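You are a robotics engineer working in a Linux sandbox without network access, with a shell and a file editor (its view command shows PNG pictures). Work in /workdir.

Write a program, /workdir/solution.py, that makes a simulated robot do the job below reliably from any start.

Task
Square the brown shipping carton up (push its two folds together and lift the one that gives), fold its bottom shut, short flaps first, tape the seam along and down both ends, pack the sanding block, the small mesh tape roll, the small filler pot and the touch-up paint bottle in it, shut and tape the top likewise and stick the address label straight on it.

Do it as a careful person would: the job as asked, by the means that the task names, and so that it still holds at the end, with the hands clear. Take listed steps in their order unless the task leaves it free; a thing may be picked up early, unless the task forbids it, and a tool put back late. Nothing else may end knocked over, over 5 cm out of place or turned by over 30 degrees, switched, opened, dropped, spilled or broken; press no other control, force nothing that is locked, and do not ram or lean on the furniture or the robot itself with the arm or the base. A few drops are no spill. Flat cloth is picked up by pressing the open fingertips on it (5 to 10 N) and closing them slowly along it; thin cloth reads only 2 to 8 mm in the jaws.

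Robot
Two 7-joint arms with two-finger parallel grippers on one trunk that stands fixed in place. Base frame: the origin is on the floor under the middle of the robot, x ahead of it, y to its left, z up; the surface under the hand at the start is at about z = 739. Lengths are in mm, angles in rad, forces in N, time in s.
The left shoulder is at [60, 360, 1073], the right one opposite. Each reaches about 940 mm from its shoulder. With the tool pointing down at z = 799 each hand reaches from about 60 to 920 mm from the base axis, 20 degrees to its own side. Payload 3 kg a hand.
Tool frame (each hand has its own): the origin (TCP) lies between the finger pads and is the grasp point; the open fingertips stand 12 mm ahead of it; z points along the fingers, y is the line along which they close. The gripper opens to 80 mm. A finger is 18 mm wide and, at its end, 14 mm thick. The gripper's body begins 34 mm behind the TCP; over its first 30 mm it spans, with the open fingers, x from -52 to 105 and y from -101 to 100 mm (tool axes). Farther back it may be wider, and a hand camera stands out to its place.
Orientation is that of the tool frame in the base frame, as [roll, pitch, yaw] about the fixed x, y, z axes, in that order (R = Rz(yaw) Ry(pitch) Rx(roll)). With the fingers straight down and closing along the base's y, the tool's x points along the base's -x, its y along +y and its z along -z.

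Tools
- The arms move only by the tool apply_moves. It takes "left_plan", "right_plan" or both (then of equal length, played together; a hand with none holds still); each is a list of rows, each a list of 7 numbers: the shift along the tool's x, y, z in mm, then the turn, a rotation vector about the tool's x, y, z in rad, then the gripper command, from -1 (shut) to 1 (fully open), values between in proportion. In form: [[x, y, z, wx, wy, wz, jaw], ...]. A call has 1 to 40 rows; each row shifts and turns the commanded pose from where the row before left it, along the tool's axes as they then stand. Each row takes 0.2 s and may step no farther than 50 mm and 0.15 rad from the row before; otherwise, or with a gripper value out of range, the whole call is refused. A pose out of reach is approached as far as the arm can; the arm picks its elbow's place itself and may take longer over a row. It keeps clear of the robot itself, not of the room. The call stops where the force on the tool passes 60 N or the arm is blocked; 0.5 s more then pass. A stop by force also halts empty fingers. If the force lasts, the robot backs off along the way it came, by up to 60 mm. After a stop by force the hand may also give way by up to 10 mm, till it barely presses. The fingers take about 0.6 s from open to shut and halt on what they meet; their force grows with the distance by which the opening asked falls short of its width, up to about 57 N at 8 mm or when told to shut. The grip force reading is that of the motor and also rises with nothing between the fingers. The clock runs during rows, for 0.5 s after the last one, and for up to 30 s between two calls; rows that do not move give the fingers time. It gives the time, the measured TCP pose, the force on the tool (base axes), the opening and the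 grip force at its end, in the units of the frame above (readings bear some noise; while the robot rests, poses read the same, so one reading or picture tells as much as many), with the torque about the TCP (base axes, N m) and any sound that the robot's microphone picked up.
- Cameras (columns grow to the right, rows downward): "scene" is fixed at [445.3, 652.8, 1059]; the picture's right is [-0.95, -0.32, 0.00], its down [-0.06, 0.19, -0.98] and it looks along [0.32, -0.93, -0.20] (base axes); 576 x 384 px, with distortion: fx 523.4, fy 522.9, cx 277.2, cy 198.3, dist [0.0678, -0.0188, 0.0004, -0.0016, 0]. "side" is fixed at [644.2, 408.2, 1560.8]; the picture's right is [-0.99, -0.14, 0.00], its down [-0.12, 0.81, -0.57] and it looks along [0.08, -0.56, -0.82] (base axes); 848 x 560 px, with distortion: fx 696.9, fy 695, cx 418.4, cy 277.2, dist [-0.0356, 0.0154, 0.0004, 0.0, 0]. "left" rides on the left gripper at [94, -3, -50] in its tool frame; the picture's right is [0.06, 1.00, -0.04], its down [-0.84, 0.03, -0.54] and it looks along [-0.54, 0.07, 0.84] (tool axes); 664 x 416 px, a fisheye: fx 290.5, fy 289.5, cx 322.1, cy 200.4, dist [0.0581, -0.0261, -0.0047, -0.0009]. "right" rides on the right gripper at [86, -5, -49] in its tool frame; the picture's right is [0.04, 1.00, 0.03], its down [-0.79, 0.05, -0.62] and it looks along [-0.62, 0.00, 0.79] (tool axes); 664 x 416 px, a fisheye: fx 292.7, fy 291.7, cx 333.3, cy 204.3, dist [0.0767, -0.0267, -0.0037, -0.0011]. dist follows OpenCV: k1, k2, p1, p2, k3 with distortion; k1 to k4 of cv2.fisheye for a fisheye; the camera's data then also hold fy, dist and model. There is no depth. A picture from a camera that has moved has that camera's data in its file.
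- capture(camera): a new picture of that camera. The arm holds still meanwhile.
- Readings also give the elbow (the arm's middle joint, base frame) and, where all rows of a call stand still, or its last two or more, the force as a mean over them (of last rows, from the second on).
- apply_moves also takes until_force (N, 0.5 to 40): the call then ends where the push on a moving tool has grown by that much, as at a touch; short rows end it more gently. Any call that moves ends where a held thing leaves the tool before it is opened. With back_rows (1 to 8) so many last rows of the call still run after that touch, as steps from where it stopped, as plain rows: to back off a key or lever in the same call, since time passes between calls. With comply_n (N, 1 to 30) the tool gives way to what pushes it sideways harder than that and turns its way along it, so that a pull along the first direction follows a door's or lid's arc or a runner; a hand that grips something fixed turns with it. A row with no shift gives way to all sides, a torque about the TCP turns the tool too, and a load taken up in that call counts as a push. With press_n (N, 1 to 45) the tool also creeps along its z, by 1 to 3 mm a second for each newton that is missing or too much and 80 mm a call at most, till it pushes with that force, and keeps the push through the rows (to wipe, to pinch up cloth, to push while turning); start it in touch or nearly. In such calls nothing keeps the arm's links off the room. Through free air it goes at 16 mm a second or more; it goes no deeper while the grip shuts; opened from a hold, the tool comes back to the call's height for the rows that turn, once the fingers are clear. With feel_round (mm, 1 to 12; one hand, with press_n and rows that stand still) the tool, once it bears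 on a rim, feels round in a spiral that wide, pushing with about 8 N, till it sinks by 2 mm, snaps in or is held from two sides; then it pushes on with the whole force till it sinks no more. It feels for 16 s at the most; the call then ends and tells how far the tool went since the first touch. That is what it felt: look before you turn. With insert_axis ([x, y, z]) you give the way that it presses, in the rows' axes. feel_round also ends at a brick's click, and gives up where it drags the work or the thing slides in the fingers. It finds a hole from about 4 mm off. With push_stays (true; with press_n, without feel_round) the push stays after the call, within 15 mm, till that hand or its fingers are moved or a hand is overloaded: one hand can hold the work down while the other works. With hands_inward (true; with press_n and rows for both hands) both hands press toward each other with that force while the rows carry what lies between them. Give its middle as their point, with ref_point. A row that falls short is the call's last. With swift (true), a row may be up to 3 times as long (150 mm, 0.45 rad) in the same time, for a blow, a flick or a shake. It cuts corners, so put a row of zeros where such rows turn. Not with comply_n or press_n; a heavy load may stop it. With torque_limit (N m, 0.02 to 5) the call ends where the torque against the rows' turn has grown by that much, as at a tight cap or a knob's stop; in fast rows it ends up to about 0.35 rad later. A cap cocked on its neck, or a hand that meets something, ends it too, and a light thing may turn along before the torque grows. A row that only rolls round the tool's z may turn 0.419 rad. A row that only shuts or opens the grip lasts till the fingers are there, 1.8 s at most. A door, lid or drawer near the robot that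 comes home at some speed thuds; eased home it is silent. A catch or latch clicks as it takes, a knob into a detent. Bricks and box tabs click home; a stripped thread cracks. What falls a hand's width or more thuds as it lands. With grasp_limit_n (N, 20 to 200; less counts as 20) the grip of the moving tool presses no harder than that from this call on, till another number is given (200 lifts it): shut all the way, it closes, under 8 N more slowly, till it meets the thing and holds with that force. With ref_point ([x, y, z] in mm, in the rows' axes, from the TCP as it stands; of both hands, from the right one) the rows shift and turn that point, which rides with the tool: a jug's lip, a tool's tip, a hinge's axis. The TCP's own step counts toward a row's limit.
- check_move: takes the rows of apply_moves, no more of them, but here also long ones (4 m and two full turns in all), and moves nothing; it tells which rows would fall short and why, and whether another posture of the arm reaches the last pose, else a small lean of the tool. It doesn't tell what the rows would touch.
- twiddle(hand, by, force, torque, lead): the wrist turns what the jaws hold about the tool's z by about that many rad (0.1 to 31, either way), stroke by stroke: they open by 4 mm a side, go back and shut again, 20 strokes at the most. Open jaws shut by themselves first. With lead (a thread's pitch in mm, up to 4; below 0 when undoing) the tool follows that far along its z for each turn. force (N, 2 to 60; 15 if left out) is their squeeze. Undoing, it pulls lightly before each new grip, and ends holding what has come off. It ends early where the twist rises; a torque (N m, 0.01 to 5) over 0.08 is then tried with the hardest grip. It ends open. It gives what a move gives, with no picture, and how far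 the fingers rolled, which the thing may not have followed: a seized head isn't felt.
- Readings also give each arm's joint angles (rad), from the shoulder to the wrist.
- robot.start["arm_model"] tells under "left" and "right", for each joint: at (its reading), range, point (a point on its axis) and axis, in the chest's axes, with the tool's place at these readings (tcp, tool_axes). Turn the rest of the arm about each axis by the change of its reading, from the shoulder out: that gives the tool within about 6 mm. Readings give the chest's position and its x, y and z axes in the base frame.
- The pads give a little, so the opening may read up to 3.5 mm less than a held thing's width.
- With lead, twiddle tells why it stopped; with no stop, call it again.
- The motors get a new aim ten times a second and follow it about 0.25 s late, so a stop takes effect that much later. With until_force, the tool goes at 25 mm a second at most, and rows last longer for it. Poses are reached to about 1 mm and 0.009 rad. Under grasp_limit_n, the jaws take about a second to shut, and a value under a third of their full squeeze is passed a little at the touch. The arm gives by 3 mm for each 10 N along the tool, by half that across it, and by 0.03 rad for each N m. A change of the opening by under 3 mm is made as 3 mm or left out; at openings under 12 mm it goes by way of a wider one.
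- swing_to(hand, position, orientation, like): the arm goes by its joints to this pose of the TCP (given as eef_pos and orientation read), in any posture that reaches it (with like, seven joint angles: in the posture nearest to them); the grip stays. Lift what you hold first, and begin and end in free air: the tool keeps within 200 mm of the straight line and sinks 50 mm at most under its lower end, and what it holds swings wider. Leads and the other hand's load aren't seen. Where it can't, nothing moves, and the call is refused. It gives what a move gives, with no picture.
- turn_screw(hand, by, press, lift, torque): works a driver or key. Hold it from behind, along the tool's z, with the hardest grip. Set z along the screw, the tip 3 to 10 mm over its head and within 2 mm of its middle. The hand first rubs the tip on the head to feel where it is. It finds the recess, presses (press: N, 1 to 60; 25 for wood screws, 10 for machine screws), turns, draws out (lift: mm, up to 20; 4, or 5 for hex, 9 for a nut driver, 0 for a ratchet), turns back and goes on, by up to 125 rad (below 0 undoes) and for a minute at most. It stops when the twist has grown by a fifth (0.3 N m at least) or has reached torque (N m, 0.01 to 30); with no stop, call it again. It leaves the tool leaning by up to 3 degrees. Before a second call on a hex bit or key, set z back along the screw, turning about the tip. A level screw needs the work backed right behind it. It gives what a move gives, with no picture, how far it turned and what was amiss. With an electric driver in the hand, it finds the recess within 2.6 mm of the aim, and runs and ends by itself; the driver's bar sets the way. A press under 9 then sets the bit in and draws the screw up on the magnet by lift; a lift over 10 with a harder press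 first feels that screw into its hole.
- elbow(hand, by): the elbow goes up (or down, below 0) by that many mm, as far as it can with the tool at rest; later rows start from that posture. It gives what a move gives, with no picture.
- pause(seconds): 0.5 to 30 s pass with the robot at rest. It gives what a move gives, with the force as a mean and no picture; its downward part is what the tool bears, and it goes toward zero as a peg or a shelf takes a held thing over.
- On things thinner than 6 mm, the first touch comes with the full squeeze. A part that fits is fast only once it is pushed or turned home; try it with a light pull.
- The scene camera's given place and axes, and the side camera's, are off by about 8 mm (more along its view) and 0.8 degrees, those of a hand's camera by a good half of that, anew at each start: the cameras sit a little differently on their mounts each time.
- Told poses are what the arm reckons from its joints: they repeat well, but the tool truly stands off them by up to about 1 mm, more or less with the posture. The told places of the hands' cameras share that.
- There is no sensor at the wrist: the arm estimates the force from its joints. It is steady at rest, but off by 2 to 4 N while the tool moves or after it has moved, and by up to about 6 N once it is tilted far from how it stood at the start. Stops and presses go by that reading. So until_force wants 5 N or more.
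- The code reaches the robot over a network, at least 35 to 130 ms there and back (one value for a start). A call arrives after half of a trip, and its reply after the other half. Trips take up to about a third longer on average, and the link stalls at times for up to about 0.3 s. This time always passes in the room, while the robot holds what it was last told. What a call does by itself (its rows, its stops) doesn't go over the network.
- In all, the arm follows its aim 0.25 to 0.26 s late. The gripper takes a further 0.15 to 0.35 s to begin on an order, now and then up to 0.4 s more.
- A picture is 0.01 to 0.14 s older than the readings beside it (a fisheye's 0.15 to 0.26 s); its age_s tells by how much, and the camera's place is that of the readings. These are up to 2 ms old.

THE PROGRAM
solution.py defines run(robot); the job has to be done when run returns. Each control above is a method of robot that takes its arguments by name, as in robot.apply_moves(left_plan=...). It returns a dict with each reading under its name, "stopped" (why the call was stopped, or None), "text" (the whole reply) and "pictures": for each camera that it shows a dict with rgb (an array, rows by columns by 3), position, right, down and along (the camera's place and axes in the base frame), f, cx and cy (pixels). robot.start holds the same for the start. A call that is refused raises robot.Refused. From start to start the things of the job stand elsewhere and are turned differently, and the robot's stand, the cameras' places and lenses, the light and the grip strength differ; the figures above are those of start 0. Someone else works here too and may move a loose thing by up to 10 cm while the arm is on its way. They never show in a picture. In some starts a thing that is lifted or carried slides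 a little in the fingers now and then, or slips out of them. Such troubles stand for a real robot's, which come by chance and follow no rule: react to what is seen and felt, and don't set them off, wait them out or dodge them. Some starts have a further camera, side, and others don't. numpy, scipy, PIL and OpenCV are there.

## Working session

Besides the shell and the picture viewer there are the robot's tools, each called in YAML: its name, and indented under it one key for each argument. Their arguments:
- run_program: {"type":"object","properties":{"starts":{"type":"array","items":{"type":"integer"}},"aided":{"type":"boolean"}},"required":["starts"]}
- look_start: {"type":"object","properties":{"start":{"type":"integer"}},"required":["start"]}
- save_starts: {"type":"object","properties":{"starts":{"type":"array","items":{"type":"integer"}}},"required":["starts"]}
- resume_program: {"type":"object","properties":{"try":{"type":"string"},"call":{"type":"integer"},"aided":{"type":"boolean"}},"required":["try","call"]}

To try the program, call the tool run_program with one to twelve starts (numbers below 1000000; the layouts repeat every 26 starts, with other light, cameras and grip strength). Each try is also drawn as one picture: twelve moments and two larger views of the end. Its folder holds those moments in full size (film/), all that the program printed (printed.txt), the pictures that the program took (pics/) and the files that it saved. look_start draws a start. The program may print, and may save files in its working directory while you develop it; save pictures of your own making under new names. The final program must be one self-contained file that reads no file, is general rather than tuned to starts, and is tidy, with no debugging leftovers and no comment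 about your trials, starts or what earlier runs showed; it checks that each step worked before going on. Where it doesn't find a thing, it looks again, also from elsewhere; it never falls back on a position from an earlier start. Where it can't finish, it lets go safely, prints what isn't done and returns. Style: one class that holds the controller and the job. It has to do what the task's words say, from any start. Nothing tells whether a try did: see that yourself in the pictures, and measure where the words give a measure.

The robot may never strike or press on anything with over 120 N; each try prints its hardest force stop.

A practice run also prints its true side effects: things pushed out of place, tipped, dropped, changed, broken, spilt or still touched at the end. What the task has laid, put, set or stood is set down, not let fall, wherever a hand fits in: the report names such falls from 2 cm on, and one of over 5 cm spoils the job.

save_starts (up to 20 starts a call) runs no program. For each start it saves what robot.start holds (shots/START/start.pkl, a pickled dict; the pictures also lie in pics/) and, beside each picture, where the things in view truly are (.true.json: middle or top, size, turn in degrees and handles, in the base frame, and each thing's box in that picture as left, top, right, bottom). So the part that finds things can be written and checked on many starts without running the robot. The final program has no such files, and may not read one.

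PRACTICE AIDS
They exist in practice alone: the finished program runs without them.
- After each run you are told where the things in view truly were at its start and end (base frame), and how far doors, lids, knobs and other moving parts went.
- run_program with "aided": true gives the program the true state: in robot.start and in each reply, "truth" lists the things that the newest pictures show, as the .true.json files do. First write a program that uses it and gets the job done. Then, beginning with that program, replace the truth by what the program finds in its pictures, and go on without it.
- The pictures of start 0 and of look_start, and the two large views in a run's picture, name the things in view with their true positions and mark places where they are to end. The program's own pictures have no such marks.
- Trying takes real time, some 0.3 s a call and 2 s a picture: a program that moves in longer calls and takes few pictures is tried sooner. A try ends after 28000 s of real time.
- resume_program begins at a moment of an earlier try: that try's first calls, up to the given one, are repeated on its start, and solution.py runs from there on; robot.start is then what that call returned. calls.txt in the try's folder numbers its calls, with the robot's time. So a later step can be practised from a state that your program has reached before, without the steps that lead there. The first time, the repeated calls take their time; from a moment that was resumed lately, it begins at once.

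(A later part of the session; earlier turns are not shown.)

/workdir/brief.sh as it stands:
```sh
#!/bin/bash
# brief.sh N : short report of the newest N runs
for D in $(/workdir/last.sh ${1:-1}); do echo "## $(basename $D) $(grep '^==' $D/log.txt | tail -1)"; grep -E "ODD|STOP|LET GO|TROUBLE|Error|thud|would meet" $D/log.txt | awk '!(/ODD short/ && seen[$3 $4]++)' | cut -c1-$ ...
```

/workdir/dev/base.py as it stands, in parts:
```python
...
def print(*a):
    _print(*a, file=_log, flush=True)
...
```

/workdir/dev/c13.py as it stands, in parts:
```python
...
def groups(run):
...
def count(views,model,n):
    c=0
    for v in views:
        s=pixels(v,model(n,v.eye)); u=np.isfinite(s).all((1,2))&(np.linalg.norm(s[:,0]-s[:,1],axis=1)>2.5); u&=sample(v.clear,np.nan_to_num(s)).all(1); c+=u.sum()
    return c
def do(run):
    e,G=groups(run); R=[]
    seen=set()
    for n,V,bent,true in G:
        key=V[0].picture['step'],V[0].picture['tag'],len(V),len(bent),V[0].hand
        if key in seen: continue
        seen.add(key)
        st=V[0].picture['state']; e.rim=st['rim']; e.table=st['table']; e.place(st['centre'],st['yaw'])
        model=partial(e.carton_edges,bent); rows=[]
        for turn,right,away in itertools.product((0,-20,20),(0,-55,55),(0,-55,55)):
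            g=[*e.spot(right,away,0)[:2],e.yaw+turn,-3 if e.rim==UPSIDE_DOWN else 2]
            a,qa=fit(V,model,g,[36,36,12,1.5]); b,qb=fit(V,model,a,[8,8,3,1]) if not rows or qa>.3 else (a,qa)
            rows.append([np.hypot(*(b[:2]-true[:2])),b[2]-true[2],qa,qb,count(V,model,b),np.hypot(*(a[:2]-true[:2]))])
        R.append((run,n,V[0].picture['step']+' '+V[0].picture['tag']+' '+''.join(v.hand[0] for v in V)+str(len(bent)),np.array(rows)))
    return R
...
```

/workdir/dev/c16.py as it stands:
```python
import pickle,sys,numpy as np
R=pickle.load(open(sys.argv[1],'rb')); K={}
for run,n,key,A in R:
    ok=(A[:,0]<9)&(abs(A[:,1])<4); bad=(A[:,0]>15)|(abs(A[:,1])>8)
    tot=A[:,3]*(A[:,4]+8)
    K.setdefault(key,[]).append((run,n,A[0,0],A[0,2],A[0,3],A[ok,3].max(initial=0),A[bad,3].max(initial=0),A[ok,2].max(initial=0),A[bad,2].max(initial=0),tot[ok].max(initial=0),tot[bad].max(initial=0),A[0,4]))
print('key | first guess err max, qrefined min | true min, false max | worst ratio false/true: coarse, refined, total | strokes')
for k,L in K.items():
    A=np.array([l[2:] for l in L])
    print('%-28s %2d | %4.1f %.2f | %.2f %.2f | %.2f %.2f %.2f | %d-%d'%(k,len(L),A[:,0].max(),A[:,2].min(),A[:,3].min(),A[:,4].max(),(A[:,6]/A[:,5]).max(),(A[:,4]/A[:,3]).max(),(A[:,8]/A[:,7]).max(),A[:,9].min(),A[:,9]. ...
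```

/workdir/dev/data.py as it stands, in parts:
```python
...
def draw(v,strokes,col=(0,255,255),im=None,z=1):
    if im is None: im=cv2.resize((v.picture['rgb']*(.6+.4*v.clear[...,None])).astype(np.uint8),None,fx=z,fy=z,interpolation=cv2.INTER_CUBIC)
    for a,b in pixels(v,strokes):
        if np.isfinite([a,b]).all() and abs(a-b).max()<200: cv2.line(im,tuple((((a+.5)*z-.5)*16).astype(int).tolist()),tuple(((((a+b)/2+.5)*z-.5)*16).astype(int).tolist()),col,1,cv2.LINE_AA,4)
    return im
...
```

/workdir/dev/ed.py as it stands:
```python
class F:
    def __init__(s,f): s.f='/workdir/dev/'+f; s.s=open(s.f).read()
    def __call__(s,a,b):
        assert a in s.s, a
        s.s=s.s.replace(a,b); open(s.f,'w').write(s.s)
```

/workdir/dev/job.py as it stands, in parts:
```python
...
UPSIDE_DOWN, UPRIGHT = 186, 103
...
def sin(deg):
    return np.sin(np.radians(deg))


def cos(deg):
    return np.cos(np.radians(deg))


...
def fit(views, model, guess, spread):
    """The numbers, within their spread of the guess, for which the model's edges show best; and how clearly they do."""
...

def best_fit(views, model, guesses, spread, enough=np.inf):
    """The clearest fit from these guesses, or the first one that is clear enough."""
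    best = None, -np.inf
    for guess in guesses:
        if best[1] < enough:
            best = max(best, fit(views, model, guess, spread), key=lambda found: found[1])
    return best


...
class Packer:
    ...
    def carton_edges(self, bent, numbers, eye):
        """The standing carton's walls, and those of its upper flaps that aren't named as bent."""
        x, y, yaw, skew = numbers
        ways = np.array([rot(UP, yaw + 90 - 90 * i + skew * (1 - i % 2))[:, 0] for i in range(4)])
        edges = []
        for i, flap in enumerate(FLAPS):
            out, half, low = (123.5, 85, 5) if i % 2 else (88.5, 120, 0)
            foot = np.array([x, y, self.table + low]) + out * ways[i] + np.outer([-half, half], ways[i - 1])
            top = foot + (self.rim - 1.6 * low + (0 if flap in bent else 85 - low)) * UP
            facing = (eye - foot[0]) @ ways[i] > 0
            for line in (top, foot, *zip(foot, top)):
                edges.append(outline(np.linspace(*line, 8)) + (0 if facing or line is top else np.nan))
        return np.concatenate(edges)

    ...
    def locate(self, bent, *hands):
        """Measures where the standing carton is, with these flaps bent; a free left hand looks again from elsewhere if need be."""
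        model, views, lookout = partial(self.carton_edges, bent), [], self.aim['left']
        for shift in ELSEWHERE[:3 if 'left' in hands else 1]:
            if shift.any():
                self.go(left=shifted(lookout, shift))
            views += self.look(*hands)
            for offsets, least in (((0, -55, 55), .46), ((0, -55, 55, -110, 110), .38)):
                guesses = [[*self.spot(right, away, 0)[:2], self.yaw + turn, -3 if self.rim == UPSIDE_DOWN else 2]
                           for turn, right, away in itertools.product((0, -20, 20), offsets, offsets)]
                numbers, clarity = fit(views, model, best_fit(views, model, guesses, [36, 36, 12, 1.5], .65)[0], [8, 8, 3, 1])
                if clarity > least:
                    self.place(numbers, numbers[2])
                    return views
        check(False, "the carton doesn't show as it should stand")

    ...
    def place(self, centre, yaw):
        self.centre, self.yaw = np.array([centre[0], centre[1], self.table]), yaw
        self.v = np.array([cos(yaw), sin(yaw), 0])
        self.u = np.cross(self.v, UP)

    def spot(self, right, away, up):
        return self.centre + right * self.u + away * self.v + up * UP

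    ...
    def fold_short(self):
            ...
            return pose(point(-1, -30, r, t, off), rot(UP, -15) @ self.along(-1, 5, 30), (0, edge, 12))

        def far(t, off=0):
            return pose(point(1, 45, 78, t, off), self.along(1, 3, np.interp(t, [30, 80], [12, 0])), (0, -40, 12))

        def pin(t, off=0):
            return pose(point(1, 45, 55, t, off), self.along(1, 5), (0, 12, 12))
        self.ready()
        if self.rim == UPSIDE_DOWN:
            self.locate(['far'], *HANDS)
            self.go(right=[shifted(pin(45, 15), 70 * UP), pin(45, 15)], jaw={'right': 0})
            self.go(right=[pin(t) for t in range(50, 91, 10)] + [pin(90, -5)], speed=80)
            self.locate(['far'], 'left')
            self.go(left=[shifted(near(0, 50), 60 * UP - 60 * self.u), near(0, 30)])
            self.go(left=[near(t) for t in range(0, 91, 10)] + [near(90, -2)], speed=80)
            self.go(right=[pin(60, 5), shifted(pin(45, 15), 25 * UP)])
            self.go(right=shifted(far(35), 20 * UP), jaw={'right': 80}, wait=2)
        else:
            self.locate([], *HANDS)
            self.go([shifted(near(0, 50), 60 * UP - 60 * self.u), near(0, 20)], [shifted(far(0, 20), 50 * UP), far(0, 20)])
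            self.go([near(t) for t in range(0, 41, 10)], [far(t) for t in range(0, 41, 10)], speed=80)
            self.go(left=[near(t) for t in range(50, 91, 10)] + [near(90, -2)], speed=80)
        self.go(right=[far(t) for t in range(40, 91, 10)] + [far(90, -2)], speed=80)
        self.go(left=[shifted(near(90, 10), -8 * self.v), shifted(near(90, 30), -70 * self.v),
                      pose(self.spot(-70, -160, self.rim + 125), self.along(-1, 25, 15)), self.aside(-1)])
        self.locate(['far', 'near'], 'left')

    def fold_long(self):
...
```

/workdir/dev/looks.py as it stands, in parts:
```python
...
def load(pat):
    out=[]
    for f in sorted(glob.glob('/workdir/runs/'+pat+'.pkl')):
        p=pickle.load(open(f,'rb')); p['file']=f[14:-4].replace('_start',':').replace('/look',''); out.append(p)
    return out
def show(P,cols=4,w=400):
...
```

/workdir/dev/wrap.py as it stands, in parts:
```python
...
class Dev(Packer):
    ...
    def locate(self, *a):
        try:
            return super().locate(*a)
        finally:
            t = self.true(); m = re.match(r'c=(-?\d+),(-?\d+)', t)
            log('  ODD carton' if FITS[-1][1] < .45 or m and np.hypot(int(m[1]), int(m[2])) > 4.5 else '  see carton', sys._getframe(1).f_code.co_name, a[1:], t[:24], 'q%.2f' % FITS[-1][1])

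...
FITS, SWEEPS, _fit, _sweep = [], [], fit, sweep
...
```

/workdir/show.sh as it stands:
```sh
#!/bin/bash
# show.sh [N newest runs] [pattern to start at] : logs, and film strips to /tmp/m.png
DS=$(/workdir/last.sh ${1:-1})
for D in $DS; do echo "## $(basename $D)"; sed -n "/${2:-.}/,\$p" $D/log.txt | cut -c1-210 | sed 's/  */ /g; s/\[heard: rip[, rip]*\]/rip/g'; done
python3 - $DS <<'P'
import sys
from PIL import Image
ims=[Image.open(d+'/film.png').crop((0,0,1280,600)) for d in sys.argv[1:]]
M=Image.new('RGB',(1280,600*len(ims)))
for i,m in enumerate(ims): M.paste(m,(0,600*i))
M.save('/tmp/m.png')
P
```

```bash
cd /workdir/dev && cat > c12.py <<'EOF'
from c13 import *
ims=[]
R=pickle.load(open('/tmp/m95.pkl','rb'))
for run,n,key,A in R:
    if key=='fold2 fold_short l2':
        bad=(A[:,0]>15)|(abs(A[:,1])>8); i=np.argmax(A[:,3]*bad)
        print(run,'true %.2f (%d) false %.2f (%d) off %.0f %.0f'%(A[0,3],A[0,4],A[i,3],A[i,4],A[i,0],A[i,1]))
        if A[i,3]>A[0,3]*.98 and len(ims)<2:
            e,G=groups(run); _,V,bent,true=[g for g in G if g[0]==n][0]
            st=V[0].picture['state']; e.rim=st['rim']; e.table=st['table']; e.place(st['centre'],st['yaw']); model=partial(e.carton_edges,bent)
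            turn,right,away=list(itertools.product((0,-20,20),(0,-55,55),(0,-55,55)))[i]
            b,_=fit(V,model,fit(V,model,[*e.spot(right,away,0)[:2],e.yaw+turn,2],[36,36,12,1.5])[0],[8,8,3,1])
            ims.append(draw(V[0],model(b,V[0].eye),z=1.5)[150:,:450])
show(ims,2,450)
EOF
python3 c12.py; cd ..; for f in runs/095*/log.txt runs/093*/log.txt runs/081*/log.txt; do sed -n '/== fold2/,/== seal2/p' $f | grep -E "fold_short:" | tail -1 | grep -o "c=.*th"; done | tr '\n' ' '
```

```text
095_start263 true 0.91 (53) false 0.56 (52) off 23 21
095_start267 true 0.80 (52) false 0.45 (54) off 61 20
095_start268 true 0.65 (50) false 0.49 (44) off 80 12
095_start269 true 0.82 (47) false 0.47 (39) off 36 22
095_start272 true 0.78 (48) false 0.53 (41) off 51 19
095_start273 true 0.69 (47) false 0.66 (37) off 64 21
095_start276 true 0.81 (50) false 0.45 (41) off 76 19
095_start279 true 0.44 (53) false 0.58 (53) off 45 22
095_start280 true 0.83 (48) false 0.60 (41) off 43 24
095_start281 true 0.54 (48) false 0.45 (42) off 71 23
095_start282 true 0.79 (47) false 0.49 (39) off 61 18
095_start285 true 0.77 (51) false 0.48 (42) off 69 24
093_start104 true 0.75 (61) false 0.50 (40) off 29 30
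093_start111 true 1.03 (48) false 0.81 (38) off 59 24
093_start114 true 0.74 (54) false 0.56 (49) off 50 19
093_start119 true 0.85 (51) false 0.62 (47) off 23 21
093_start121 true 0.57 (51) false 0.46 (44) off 78 22
093_start128 true 0.66 (49) false 0.66 (44) off 24 20
c=5,2,52 y0 th c=1,-1,52 y0 th c=1,-1,52 y-1 th c=-1,0,51 y-1 th c=2,0,52 y-1 th c=-1,0,52 y-1 th c=-1,0,52 y0 th c=1,0,52 y-1 th c=-1,1,52 y0 th c=1,-1,52 y-1 th c=0,0,52 y-1 th c=0,-1,53 y-1 th c=1,0,52 y-1 th c=3,4,52 y-1 th c=3,2,52 y-1 th c=2,1,52 y-1 th c=1,0,52 y-1 th c=-1,0,51 y0 th c=1,3,52 y-1 th c=2,1,52 y0 th c=1,0,52 y0 th c=4,2,52 y-1 th c=1,0,52 y0 th c=0,0,53 y0 th 
```

View /tmp/m.png

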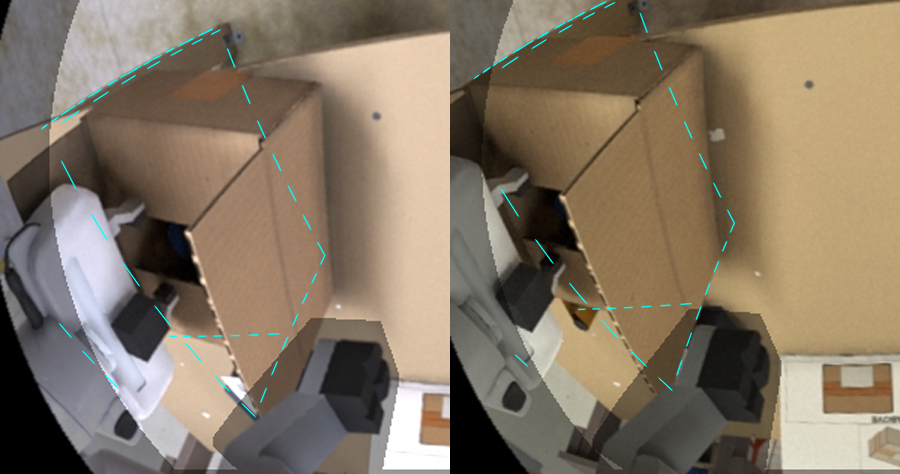

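```bash
cd /workdir/dev && PYTHONPATH=. python3 - <<'EOF'
from ed import F
rep=F('job.py')
rep("facing = (eye - foot[0]) @ ways[i] > 0\n","facing = (eye - foot[0]) @ ways[i] > 30\n")
rep("""        self.locate(['far', 'near'], 'left')
""","""        if self.rim == UPSIDE_DOWN:
            self.locate(['far', 'near'], 'left')
""")
EOF
sed -i "s/        if key in seen: continue/        if key in seen or (len(V)>1 and key[1]!='inspect_tape' and key[0]!='fold2'): continue/" c13.py; rm -f /tmp/m96.pkl; (nohup python3 c13.py /tmp/m96.pkl '095*' '093*' > /tmp/c13.out 2>&1 &); cd ..; grep -c leant runs/095*/log.txt | tr '\n' ' '; grep -h " Q\|^Q" runs/095*/log.txt | cut -c1-150; ./brief.sh 12 2>/dev/null | cut -c1-170 | head -70
```

```text
runs/095_start263/log.txt:0 runs/095_start267/log.txt:0 runs/095_start268/log.txt:0 runs/095_start269/log.txt:0 runs/095_start272/log.txt:0 runs/095_start273/log.txt:0 runs/095_start276/log.txt:0 runs/095_start279/log.txt:0 runs/095_start280/log.txt:0 runs/095_start281/log.txt:0 runs/095_start282/log.txt:0 runs/095_start285/log.txt:0   Q [-0.166, 1.22, 0.452, 1.084, -0.757, 0.267, -1.281]
  Q [0.003, 0.922, 0.04, 1.539, -0.745, 0.0, -0.883]
  Q [0.016, 1.096, 0.236, 1.175, -0.97, 0.314, -0.641]
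  Q [0.052, 1.063, 0.072, 1.262, -0.593, 0.164, -0.977]
  Q [-0.033, 1.002, 0.246, 1.386, -1.007, 0.152, -0.745]
  Q [-0.023, 1.065, 0.148, 1.18, -0.983, 0.398, -0.419]
  Q [-0.052, 0.763, -0.241, 1.845, -0.787, -0.199, -0.707]
## 095_start263 == label t=704
 ODD carton pick ('right',) c=5,1,52 y0 th88 q0.92
## 095_start267 == label t=1018
 ODD leg -124 0.03 0.07 0.16
LET GO some of the tape is missing
 ODD leg -124 0.06 0.07 0.17
LET GO some of the tape is missing
 ODD leg -124 0.07 0.08 0.18
LET GO some of the tape is missing
 ODD leg -124 0.08 0.08 0.16
 ODD leg -124 0.12 0.12 0.15
## 095_start268 == label t=748
## 095_start269 == label t=695
## 095_start272 == label t=693
## 095_start273 == label t=730
## 095_start276 == label t=667
## 095_start279 == fold2 t=547
 ODD carton fold_short ('left',) c=-35,28,52 y-21 th88 q0.58
434 STOP fold_long:818 L -1,-1,2 R 5,1,-1 | c=-13,24,52 y-26 th88 t:89,87,66,0 pot -47,35,28 t0 bottle 27,31,35 t7 roll -12,-50,33 t0 block -47,35,70 t9 3 (lef
TROUBLE stopped in row 3 (left hand): the force on the tool passed its limit at 87 N (the readings are from after the stop) (hand on the other arm); the command
## 095_start280 == label t=780
LET GO the tape gun has moved in the fingers
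 ODD confirm block [-32.2 -89.6 -1. ] q0.29 
LET GO the block is not where it was
 ODD leg -124 0.14 0.16 0.23
## 095_start281 == label t=735
 ODD find tray [-21. 1.9 -0.2] q0.60 s0.34
457 STOP fetch_gun:869 L -1,-1,3 R -1,2,-2 | w=-88,-5,52 y0 th88 gun -53,-15,95 roller 429,333,67 8 (right hand): the held thing left the tool; the commanded 
LET GO stopped in row 8 (right hand): the held thing left the tool; the commanded pose is now the measured one
## 095_start282 == label t=758
311 STOP pick:1030 L -1,0,0 R -1,-1,-3 | c=1,1,52 y0 th88 bottle -354,-41,37 t0 4 (left hand): the held thing left the tool; the commanded p 
LET GO stopped in row 4 (left hand): the held thing left the tool; the commanded pose is now the measured one
 ODD confirm bottle [-45.3 -21.9 -0. ] q0.06 
LET GO the bottle is not where it was
## 095_start285 == label t=829
 ODD short seal:830 tape:923 right : row 19 (row 19: joint 4 at its end (1 is at the shoulder); short by 9.0 mm and 0.052 rad; another pos
281 STOP pick:1035 L -1,-2,1 R -1,0,2 | c=1,0,53 y0 th89 roll -123,-53,25 t0 10 (left hand): the held thing left the tool; the commanded [heard: thud]
LET GO stopped in row 10 (left hand): the held thing left the tool; the commanded pose is now the measured one
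 ODD short insist:275 stow:1054 left : row 10, 11 (row 10: the arm is stretched; short by 7.0 mm and 0.087 rad; another posture of the arm re
 ODD short insist:275 stow:1055 left : row 8 (row 8: the arm is stretched; short by 4.0 mm and 0.0 rad; no clear posture reaches the last pos
 ODD short insist:275 stow:1057 left : row 8, 10 (row 8: the arm is stretched; short by 18.0 mm and 0.0 rad; no clear posture reaches the las
LET GO the tape gun has moved in the fingers
616 STOP fetch_gun:869 L -1,0,1 R 0,2,0 | c=-1,0,53 y0 th89 gun -44,12,48 roller 509,214,38 6 (right hand): the held thing left the tool; the commanded 
LET GO stopped in row 6 (right hand): the held thing left the tool; the commanded pose is now the measured one
```

```bash
cd /workdir/dev; for i in $(seq 57); do [ -f /tmp/m96.pkl ] && break; sleep 10; done; ls -la /tmp/m96.pkl
```

```text
-rw-r--r-- 1 agent agent 272161 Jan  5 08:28 /tmp/m96.pkl
```

```bash
cd /workdir/dev && for i in $(seq 57); do [ -f /tmp/m96.pkl ] && break; sleep 10; done; python3 c16.py /tmp/m96.pkl 2>/dev/null
```

```text
key | first guess err max, qrefined min | true min, false max | worst ratio false/true: coarse, refined, total | strokes
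fold fold_short l1           18 |  3.3 0.51 | 0.51 0.45 | 0.81 0.84 0.87 | 43-56
fold fold_short l2           18 |  2.8 0.68 | 0.68 0.51 | 0.63 0.67 0.69 | 46-62
seal shut l4                 18 |  2.8 0.72 | 0.72 0.54 | 0.74 0.68 0.69 | 55-66
seal shut r4                 18 |  3.6 0.70 | 0.70 0.68 | 0.73 0.75 0.65 | 30-43
seal inspect_tape lr4        18 |  3.4 0.63 | 0.63 0.44 | 0.59 0.60 0.65 | 84-100
pack pick r0                 18 |  5.3 0.57 | 0.57 0.64 | 0.77 0.79 0.82 | 28-54
fold2 fold_short lr0         18 |  5.7 0.44 | 0.44 0.37 | 0.65 0.63 0.52 | 66-106
fold2 fold_short l2          18 |  7.4 0.44 | 0.44 0.52 | 0.90 0.90 0.84 | 47-61
seal2 shut l4                 4 |  1.8 0.68 | 0.68 0.55 | 0.64 0.64 0.57 | 57-63
seal2 shut r4                17 |  3.5 0.75 | 0.75 0.74 | 0.67 0.69 0.77 | 26-48
seal2 inspect_tape lr4       17 |  2.3 0.65 | 0.65 0.68 | 1.01 0.92 0.83 | 89-110
label lay_label l4           16 |  2.2 0.70 | 0.70 0.62 | 0.80 0.79 0.75 | 52-70
pack drag r0                  1 |  1.1 0.98 | 0.98 0.58 | 0.64 0.59 0.47 | 43-43
```

```bash
cd /workdir/dev && cat > c12.py <<'EOF'
from c13 import *
ims=[]
R=pickle.load(open('/tmp/m96.pkl','rb'))
def pic(run,n,i):
    e,G=groups(run); _,V,bent,true=[g for g in G if g[0]==n][0]
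    st=V[0].picture['state']; e.rim=st['rim']; e.table=st['table']; e.place(st['centre'],st['yaw']); model=partial(e.carton_edges,bent)
    turn,right,away=list(itertools.product((0,-20,20),(0,-55,55),(0,-55,55)))[i]
    b,_=fit(V,model,fit(V,model,[*e.spot(right,away,0)[:2],e.yaw+turn,2],[36,36,12,1.5])[0],[8,8,3,1])
    print(run,b,np.array(true))
    ims.extend(draw(v,model(b,v.eye),z=1) for v in V)
for run,n,key,A in R:
    bad=(A[:,0]>15)|(abs(A[:,1])>8); i=np.argmax(A[:,3]*bad)
    if key=='seal2 inspect_tape lr4' and A[i,3]>A[0,3]*.8:
        print(run,'true %.2f (%d) false %.2f (%d) off %.0f %.0f'%(A[0,3],A[0,4],A[i,3],A[i,4],A[i,0],A[i,1]))
        if A[i,3]>A[0,3]*.9: pic(run,n,i)
    if key=='fold2 fold_short lr0' and A[0,3]<.55:
        print(key,run,A[0])
        if A[0,3]<.45: pic(run,n,0)
show(ims,2,560)
EOF
python3 c12.py
```

```text
fold2 fold_short lr0 095_start263 [ 5.7 -0.6  0.5  0.5 72.   4.9]
095_start280 true 0.74 (98) false 0.68 (88) off 66 -1
095_start280 [ 634.9 -182.1  -11.5    0.9] [ 646.  -117.5  -11. ]
fold2 fold_short lr0 095_start281 [ 2.   0.6  0.4  0.4 69.   2. ]
095_start281 [ 642.5 -123.2  -11.4    1.9] [ 640.5 -123.5  -12. ]
fold2 fold_short lr0 093_start104 [  1.1   0.1   0.5   0.5 106.    1.1]
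093_start121 true 0.67 (101) false 0.57 (93) off 65 -0
```

View /tmp/m.png

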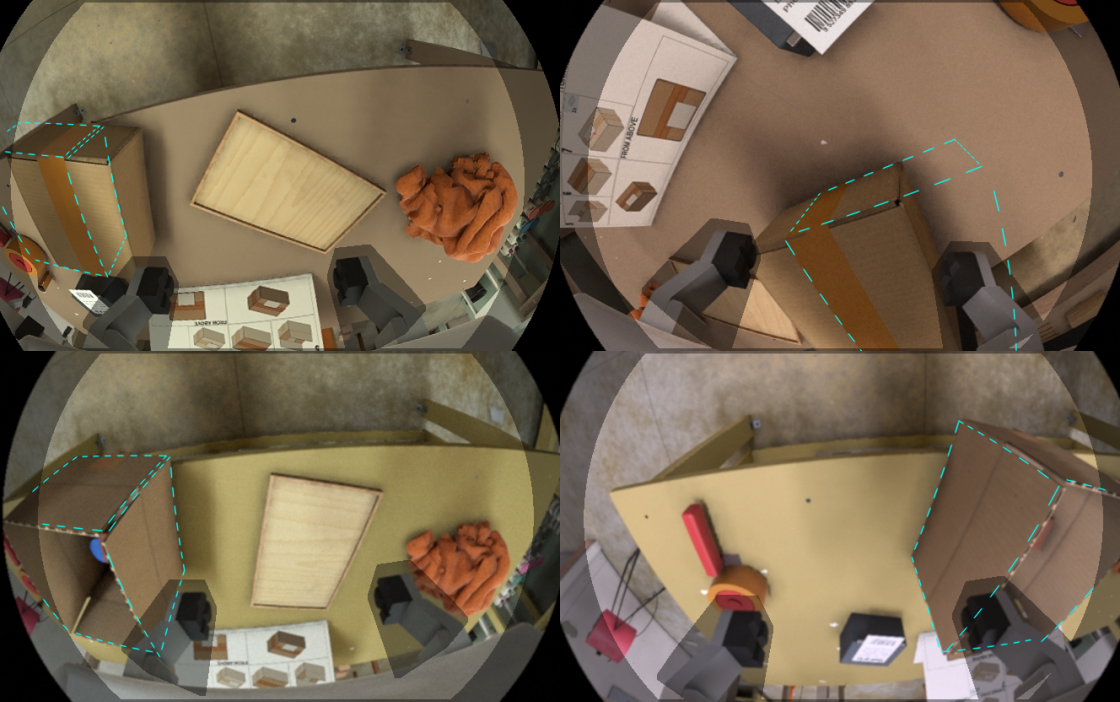

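```bash
cd /workdir/dev && grep -n "facing =\|def best_fit\|best_fit(" job.py && PYTHONPATH=. python3 - <<'EOF'
from ed import F
rep=F('job.py')
rep("@ ways[i] > 30\n","@ ways[i] > 20\n")
rep('''def best_fit(views, model, guesses, spread, enough=np.inf):
    """The clearest fit from these guesses, or the first one that is clear enough."""
    best = None, -np.inf
    for guess in guesses:
        if best[1] < enough:
            best = max(best, fit(views, model, guess, spread), key=lambda found: found[1])
    return best
''','''def best_fit(views, model, guesses, spread):
    return max((fit(views, model, guess, spread) for guess in guesses), key=lambda found: found[1])
''')
rep('''        """Measures where the standing carton is, with these flaps bent; a free left hand looks again from elsewhere if need be."""
''','''        """Measures where the standing carton is, with these flaps bent; a free left hand looks again from elsewhere if need be.

        The search widens from where the carton last stood, and a fit farther off has to be markedly clearer to count.
        """
''')
rep('''            for offsets, least in (((0, -55, 55), .46), ((0, -55, 55, -110, 110), .38)):
                guesses = [[*self.spot(right, away, 0)[:2], self.yaw + turn, -3 if self.rim == UPSIDE_DOWN else 2]
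                           for turn, right, away in itertools.product((0, -20, 20), offsets, offsets)]
                numbers, clarity = fit(views, model, best_fit(views, model, guesses, [36, 36, 12, 1.5], .65)[0], [8, 8, 3, 1])
                if clarity > least:
''','''            numbers, clarity = None, 0
            for reach, turns, least in ((0, [0], .65), (55, [-20, 0, 20], .46), (110, [-20, 0, 20], .35)):
                offsets = range(-reach, reach + 1, 55)
                guesses = [[*self.spot(right, away, 0)[:2], self.yaw + turn, -3 if self.rim == UPSIDE_DOWN else 2]
                           for turn, right, away in itertools.product(turns, offsets, offsets)]
                found = fit(views, model, best_fit(views, model, guesses, [36, 36, 12, 1.5])[0], [8, 8, 3, 1])
                if found[1] > 1.15 * clarity:
                    numbers, clarity = found
                if clarity > least:
''')
rep=F('wrap.py')
rep("""        try:
            return super().locate(*a)
        finally:
""","""        k = len(FITS)
        try:
            return super().locate(*a)
        finally:
            FITS.append(next((f for f in FITS[k:] if f[0][2] == self.yaw), FITS[-1]))
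""")
EOF
cat > c17.py <<'EOF'
"""locate() on saved looks, with the carton's last known place shifted at random (as if it had been moved)."""
from c13 import *
def do(run):
    e,G=groups(run); out=[]; rnd=np.random.default_rng(int(run.split('start')[1])); seen=set()
    e.aim={'left':np.eye(4)}
    def nogo(**k): raise RuntimeError('again')
    e.go=nogo
    for n,V,bent,true in G:
        p=V[0].picture; key=p['step']+' '+p['tag']+' '+''.join(v.hand[0] for v in V)+str(len(bent))
        if key in seen or key=='fold2 fold_short l2': continue
        seen.add(key); st=p['state']; e.rim=st['rim']; e.table=st['table']; e.look=lambda *h:list(V)
        for moved in (0,1):
            a=rnd.uniform(0,360); d=moved*rnd.uniform(30,100)
            e.place(st['centre']+d*np.array([cos(a),sin(a),0]),st['yaw']+moved*rnd.uniform(-12,12))
            try:
                e.locate(bent,*[v.hand for v in V]); err=np.hypot(*(e.centre[:2]-true[:2])),e.yaw-true[2]
            except RuntimeError: err=999,0
            out.append((run,key,moved,d,*err))
    return out
if __name__=='__main__':
    runs=[os.path.basename(r) for p in sys.argv[1:] for r in sorted(glob.glob('/workdir/runs/'+p))]
    with Pool() as P: R=sum(P.map(do,runs,1),[])
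    for m in (0,1):
        L=[r for r in R if r[2]==m]; print('moved',m,len(L),'median err %.1f'%np.median([r[4] for r in L]))
        for r in L:
            if r[4]>6 or abs(r[5])>2.5: print('  %s %s %d d%.0f err %.0f %.1f'%r)
EOF
(nohup python3 c17.py '095*' > /tmp/c17.out 2>&1 &) ; for i in $(seq 56); do grep -q "moved 1" /tmp/c17.out && break; sleep 10; done; cat /tmp/c17.out
```

```text
194:def best_fit(views, model, guesses, spread, enough=np.inf):
502:            facing = (eye - foot[0]) @ ways[i] > 30
542:                guess, _ = best_fit(views, model, [[*guess[:2], yaw] for yaw in range(0, 180, 20)], [24, 24, 14])
580:                numbers, clarity = fit(views, model, best_fit(views, model, guesses, [36, 36, 12, 1.5], .65)[0], [8, 8, 3, 1])
852:        numbers, _ = best_fit(self.look('right'), self.handle_edges, [[0, z, 0, z] for z in (0, 12, 24)], [5, 9, 6, 12])
moved 0 175 median err 1.2
moved 1 175 median err 1.3
  095_start263 seal2 shut r4 1 d79 err 38 0.2
  095_start285 seal2 shut r4 1 d53 err 35 0.2
```

```bash
cd /workdir && cp dev/job.py solution.py && cp dev/job.py dev/job_096.py && python3 -c "import ast;ast.parse(open('solution.py').read())" && (python3 -m pyflakes solution.py 2>&1 | head -5)
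```

```text
python3.13: No module named pyflakes
```

run_program:
  starts: [2600,2601,2602,2604,2605,2606,2610,2611,2614,2615,2619,2624]

```text
start 2600: the program ran to its end; ended at 771 s after 617 calls; force stops 0; side effects: none; picture: runs/096_start2600/film.png
truly, at the start (base frame, mm): brown shipping carton middle [686.0, -156.0, 740.0], turned -117.0 degrees; sanding block middle [682.0, 44.0, 757.0], turned -106.0 degrees; brown shipping carton inside top [647.0, -136.0, 827.0], turned -117.0 degrees; small mesh tape roll middle [833.0, 99.0, 770.0], turned -2.0 degrees; small filler pot middle [702.0, 126.0, 771.0], turned -148.0 degrees; touch-up paint bottle middle [829.0, 26.0, 777.0], turned 100.0 degrees; address label middle [844.0, -407.0, 814.0], turned -101.0 degrees; brown shipping carton back bottom flap middle [526.0, -265.0, 750.0], turned to 0.0 degrees (shut 90.0, open 0.0); brown shipping carton right bottom flap middle [513.0, -298.0, 743.0], turned to -0.0 degrees (shut 90.0, open 0.0); brown shipping carton back wall middle [609.0, -308.0, 750.0], turned to 178.0 degrees (shut 90.0, open 0.0); touch-up goods board middle [749.0, 85.0, 745.0], turned -101.0 degrees; brown shipping carton front bottom flap middle [603.0, -114.0, 740.0], turned to 0.0 degrees (shut 90.0, open 0.0); brown shipping carton back top flap middle [693.0, -350.0, 750.0], turned to 0.0 degrees (shut 90.0, open 0.0); brown shipping carton left bottom flap middle [622.0, -84.0, 747.0], turned to 0.0 degrees (shut 90.0, open 0.0); brown shipping carton left wall middle [702.0, -125.0, 747.0], turned to 2.0 degrees (shut 90.0, open 0.0); brown shipping carton front top flap middle [770.0, -199.0, 740.0], turned to 0.0 degrees (shut 90.0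, open 0.0)
truly, at the end (base frame, mm): brown shipping carton middle [636.0, -62.0, 791.0], turned -10.0 degrees; sanding block middle [627.0, -111.0, 812.0], turned -10.0 degrees; brown shipping carton inside top [621.0, -147.0, 746.0], turned -10.0 degrees; small mesh tape roll middle [557.0, -170.0, 771.0], turned -51.0 degrees; small filler pot middle [627.0, -115.0, 769.0], turned -7.0 degrees; touch-up paint bottle middle [641.0, -179.0, 776.0], turned 44.0 degrees; address label middle [612.0, -193.0, 843.0], turned -100.0 degrees; brown shipping carton back top flap middle [620.0, -191.0, 841.0], turned to 90.2 degrees (shut 90.0, open 0.0); brown shipping carton left top flap middle [547.0, -132.0, 838.0], turned to 90.0 degrees (shut 90.0, open 0.0); brown shipping carton front top flap middle [629.0, -104.0, 841.0], turned to 90.2 degrees (shut 90.0, open 0.0); brown shipping carton right top flap middle [701.0, -163.0, 838.0], turned to 90.0 degrees (shut 90.0, open 0.0); brown shipping carton back wall middle [612.0, -234.0, 791.0], turned to 92.3 degrees (shut 90.0, open 0.0); brown shipping carton left wall middle [504.0, -127.0, 791.0], turned to 87.7 degrees (shut 90.0, open 0.0); brown shipping carton left bottom flap middle [547.0, -132.0, 744.0], turned to 89.7 degrees (shut 90.0, open 0.0); brown shipping carton back bottom flap middle [620.0, -191.0, 740.0], turned to 90.0 degrees (shut 90.0, open 0.0); brown shipping carton right wall middle [744.0, -169.0, 791.0], turned to 87.7 degrees (shut 90.0, open 0.0)
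truly, parts that move: brown shipping carton back bottom flap turns from 90 (shut) to 0 (open) degrees: 0 at the start, -0.1 to 90.3 on the way, 90 at the end; brown shipping carton right bottom flap turns from 90 (shut) to 0 (open) degrees: -0 at the start, -0 to 92.6 on the way, 89.7 at the end; brown shipping carton back wall turns from 90 (shut) to 0 (open) degrees: 178 at the start, 89.8 to 178 on the way, 92.3 at the end; brown shipping carton front bottom flap turns from 90 (shut) to 0 (open) degrees: 0 at the start, -4.4 to 90.3 on the way, 90 at the end; brown shipping carton back top flap turns from 90 (shut) to 0 (open) degrees: 0 at the start, 0 to 90.3 on the way, 90.2 at the end; brown shipping carton left bottom flap turns from 90 (shut) to 0 (open) degrees: 0 at the start, 0 to 96.6 on the way, 89.7 at the end; brown shipping carton left wall turns from 90 (shut) to 0 (open) degrees: 2 at the start, 2 to 90.2 on the way, 87.7 at the end; brown shipping carton front top flap turns from 90 (shut) to 0 (open) degrees: 0 at the start, -0.4 to 90.3 on the way, 90.2 at the end
The label sits 5 mm from the middle of the flap, turned by 0.4 degrees.
The carton is packed, taped and labelled.

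start 2601: the program ran to its end; ended at 795 s after 590 calls; force stops 0; side effects: none; picture: runs/096_start2601/film.png
truly, at the start (base frame, mm): brown shipping carton middle [629.0, -192.0, 736.0], turned -102.0 degrees; sanding block middle [679.0, 27.0, 753.0], turned 90.0 degrees; brown shipping carton inside top [586.0, -183.0, 822.0], turned -102.0 degrees; small mesh tape roll middle [676.0, 120.0, 764.0], turned 81.0 degrees; small filler pot middle [846.0, 82.0, 768.0], turned 75.0 degrees; touch-up paint bottle middle [813.0, 13.0, 774.0], turned -70.0 degrees; address label middle [820.0, -469.0, 809.0], turned -102.0 degrees; brown shipping carton back bottom flap middle [503.0, -339.0, 745.0], turned to 0.0 degrees (shut 90.0, open 0.0); brown shipping carton right bottom flap middle [499.0, -374.0, 739.0], turned to -0.0 degrees (shut 90.0, open 0.0); brown shipping carton back wall middle [594.0, -358.0, 745.0], turned to 178.0 degrees (shut 90.0, open 0.0); brown shipping carton right wall middle [587.0, -393.0, 739.0], turned to 2.0 degrees (shut 90.0, open 0.0); brown shipping carton back top flap middle [686.0, -378.0, 745.0], turned to 0.0 degrees (shut 90.0, open 0.0); brown shipping carton right top flap middle [675.0, -411.0, 739.0], turned to -0.0 degrees (shut 90.0, open 0.0); brown shipping carton front bottom flap middle [538.0, -173.0, 736.0], turned to 0.0 degrees (shut 90.0, open 0.0); red tape gun middle [580.0, -639.0, 763.0], turned 65.0 degrees; brown shipping carton left bottom flap middle [549.0, -139.0, 743.0], turned to 0.0 degrees (shut 90.0, open 0.0)
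truly, at the end (base frame, mm): brown shipping carton middle [615.0, -86.0, 786.0], turned -11.0 degrees; sanding block middle [600.0, -135.0, 809.0], turned 169.0 degrees; brown shipping carton inside top [598.0, -171.0, 742.0], turned -11.0 degrees; small mesh tape roll middle [542.0, -194.0, 765.0], turned 41.0 degrees; small filler pot middle [598.0, -137.0, 765.0], turned -155.0 degrees; touch-up paint bottle middle [616.0, -208.0, 773.0], turned -111.0 degrees; address label middle [593.0, -215.0, 839.0], turned -102.0 degrees; brown shipping carton back top flap middle [594.0, -215.0, 837.0], turned to 90.2 degrees (shut 90.0, open 0.0); brown shipping carton left top flap middle [523.0, -155.0, 833.0], turned to 90.0 degrees (shut 90.0, open 0.0); brown shipping carton front top flap middle [606.0, -128.0, 837.0], turned to 90.2 degrees (shut 90.0, open 0.0); brown shipping carton back wall middle [585.0, -257.0, 786.0], turned to 91.7 degrees (shut 90.0, open 0.0); brown shipping carton left wall middle [480.0, -148.0, 786.0], turned to 88.3 degrees (shut 90.0, open 0.0); brown shipping carton left bottom flap middle [523.0, -155.0, 739.0], turned to 89.7 degrees (shut 90.0, open 0.0); brown shipping carton back bottom flap middle [594.0, -215.0, 736.0], turned to 90.0 degrees (shut 90.0, open 0.0); brown shipping carton front bottom flap middle [606.0, -128.0, 736.0], turned to 90.0 degrees (shut 90.0, open 0.0); touch-up goods board middle [761.0, 70.0, 740.0], turned -96.0 degrees
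truly, parts that move: brown shipping carton back bottom flap turns from 90 (shut) to 0 (open) degrees: 0 at the start, -0.2 to 90.3 on the way, 90 at the end; brown shipping carton right bottom flap turns from 90 (shut) to 0 (open) degrees: -0 at the start, -0 to 92.8 on the way, 89.7 at the end; brown shipping carton back wall turns from 90 (shut) to 0 (open) degrees: 178 at the start, 89.4 to 178 on the way, 91.7 at the end; brown shipping carton right wall turns from 90 (shut) to 0 (open) degrees: 2 at the start, 2 to 90.6 on the way, 88.3 at the end; brown shipping carton back top flap turns from 90 (shut) to 0 (open) degrees: 0 at the start, 0 to 90.3 on the way, 90.2 at the end; brown shipping carton right top flap turns from 90 (shut) to 0 (open) degrees: -0 at the start, -2.7 to 90.1 on the way, 90 at the end; brown shipping carton front bottom flap turns from 90 (shut) to 0 (open) degrees: 0 at the start, -3.9 to 90.3 on the way, 90 at the end; brown shipping carton left bottom flap turns from 90 (shut) to 0 (open) degrees: 0 at the start, 0 to 96.6 on the way, 89.7 at the end
The label sits 1 mm from the middle of the flap, turned by 0.4 degrees.
The carton is packed, taped and labelled.

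start 2602: the program ran to its end; ended at 756 s after 578 calls; force stops 0; side effects: none; picture: runs/096_start2602/film.png
truly, at the start (base frame, mm): brown shipping carton middle [666.0, -182.0, 732.0], turned -79.0 degrees; sanding block middle [699.0, 124.0, 749.0], turned -88.0 degrees; brown shipping carton inside top [622.0, -190.0, 819.0], turned -79.0 degrees; small mesh tape roll middle [834.0, 180.0, 761.0], turned -145.0 degrees; small filler pot middle [705.0, 226.0, 762.0], turned -14.0 degrees; touch-up paint bottle middle [836.0, 87.0, 768.0], turned 152.0 degrees; address label middle [892.0, -353.0, 806.0], turned -107.0 degrees; brown shipping carton back bottom flap middle [605.0, -366.0, 742.0], turned to 0.0 degrees (shut 90.0, open 0.0); brown shipping carton right bottom flap middle [616.0, -400.0, 735.0], turned to -0.0 degrees (shut 90.0, open 0.0); brown shipping carton back wall middle [698.0, -349.0, 742.0], turned to 178.0 degrees (shut 90.0, open 0.0); brown shipping carton right wall middle [704.0, -383.0, 735.0], turned to 2.0 degrees (shut 90.0, open 0.0); touch-up goods board middle [754.0, 159.0, 736.0], turned -100.0 degrees; brown shipping carton front bottom flap middle [574.0, -199.0, 732.0], turned to 0.0 degrees (shut 90.0, open 0.0); red tape gun middle [704.0, -545.0, 760.0], turned -19.0 degrees; brown shipping carton back top flap middle [790.0, -331.0, 742.0], turned to 0.0 degrees (shut 90.0, open 0.0); brown shipping carton left bottom flap middle [571.0, -164.0, 739.0], turned to 0.0 degrees (shut 90.0, open 0.0)
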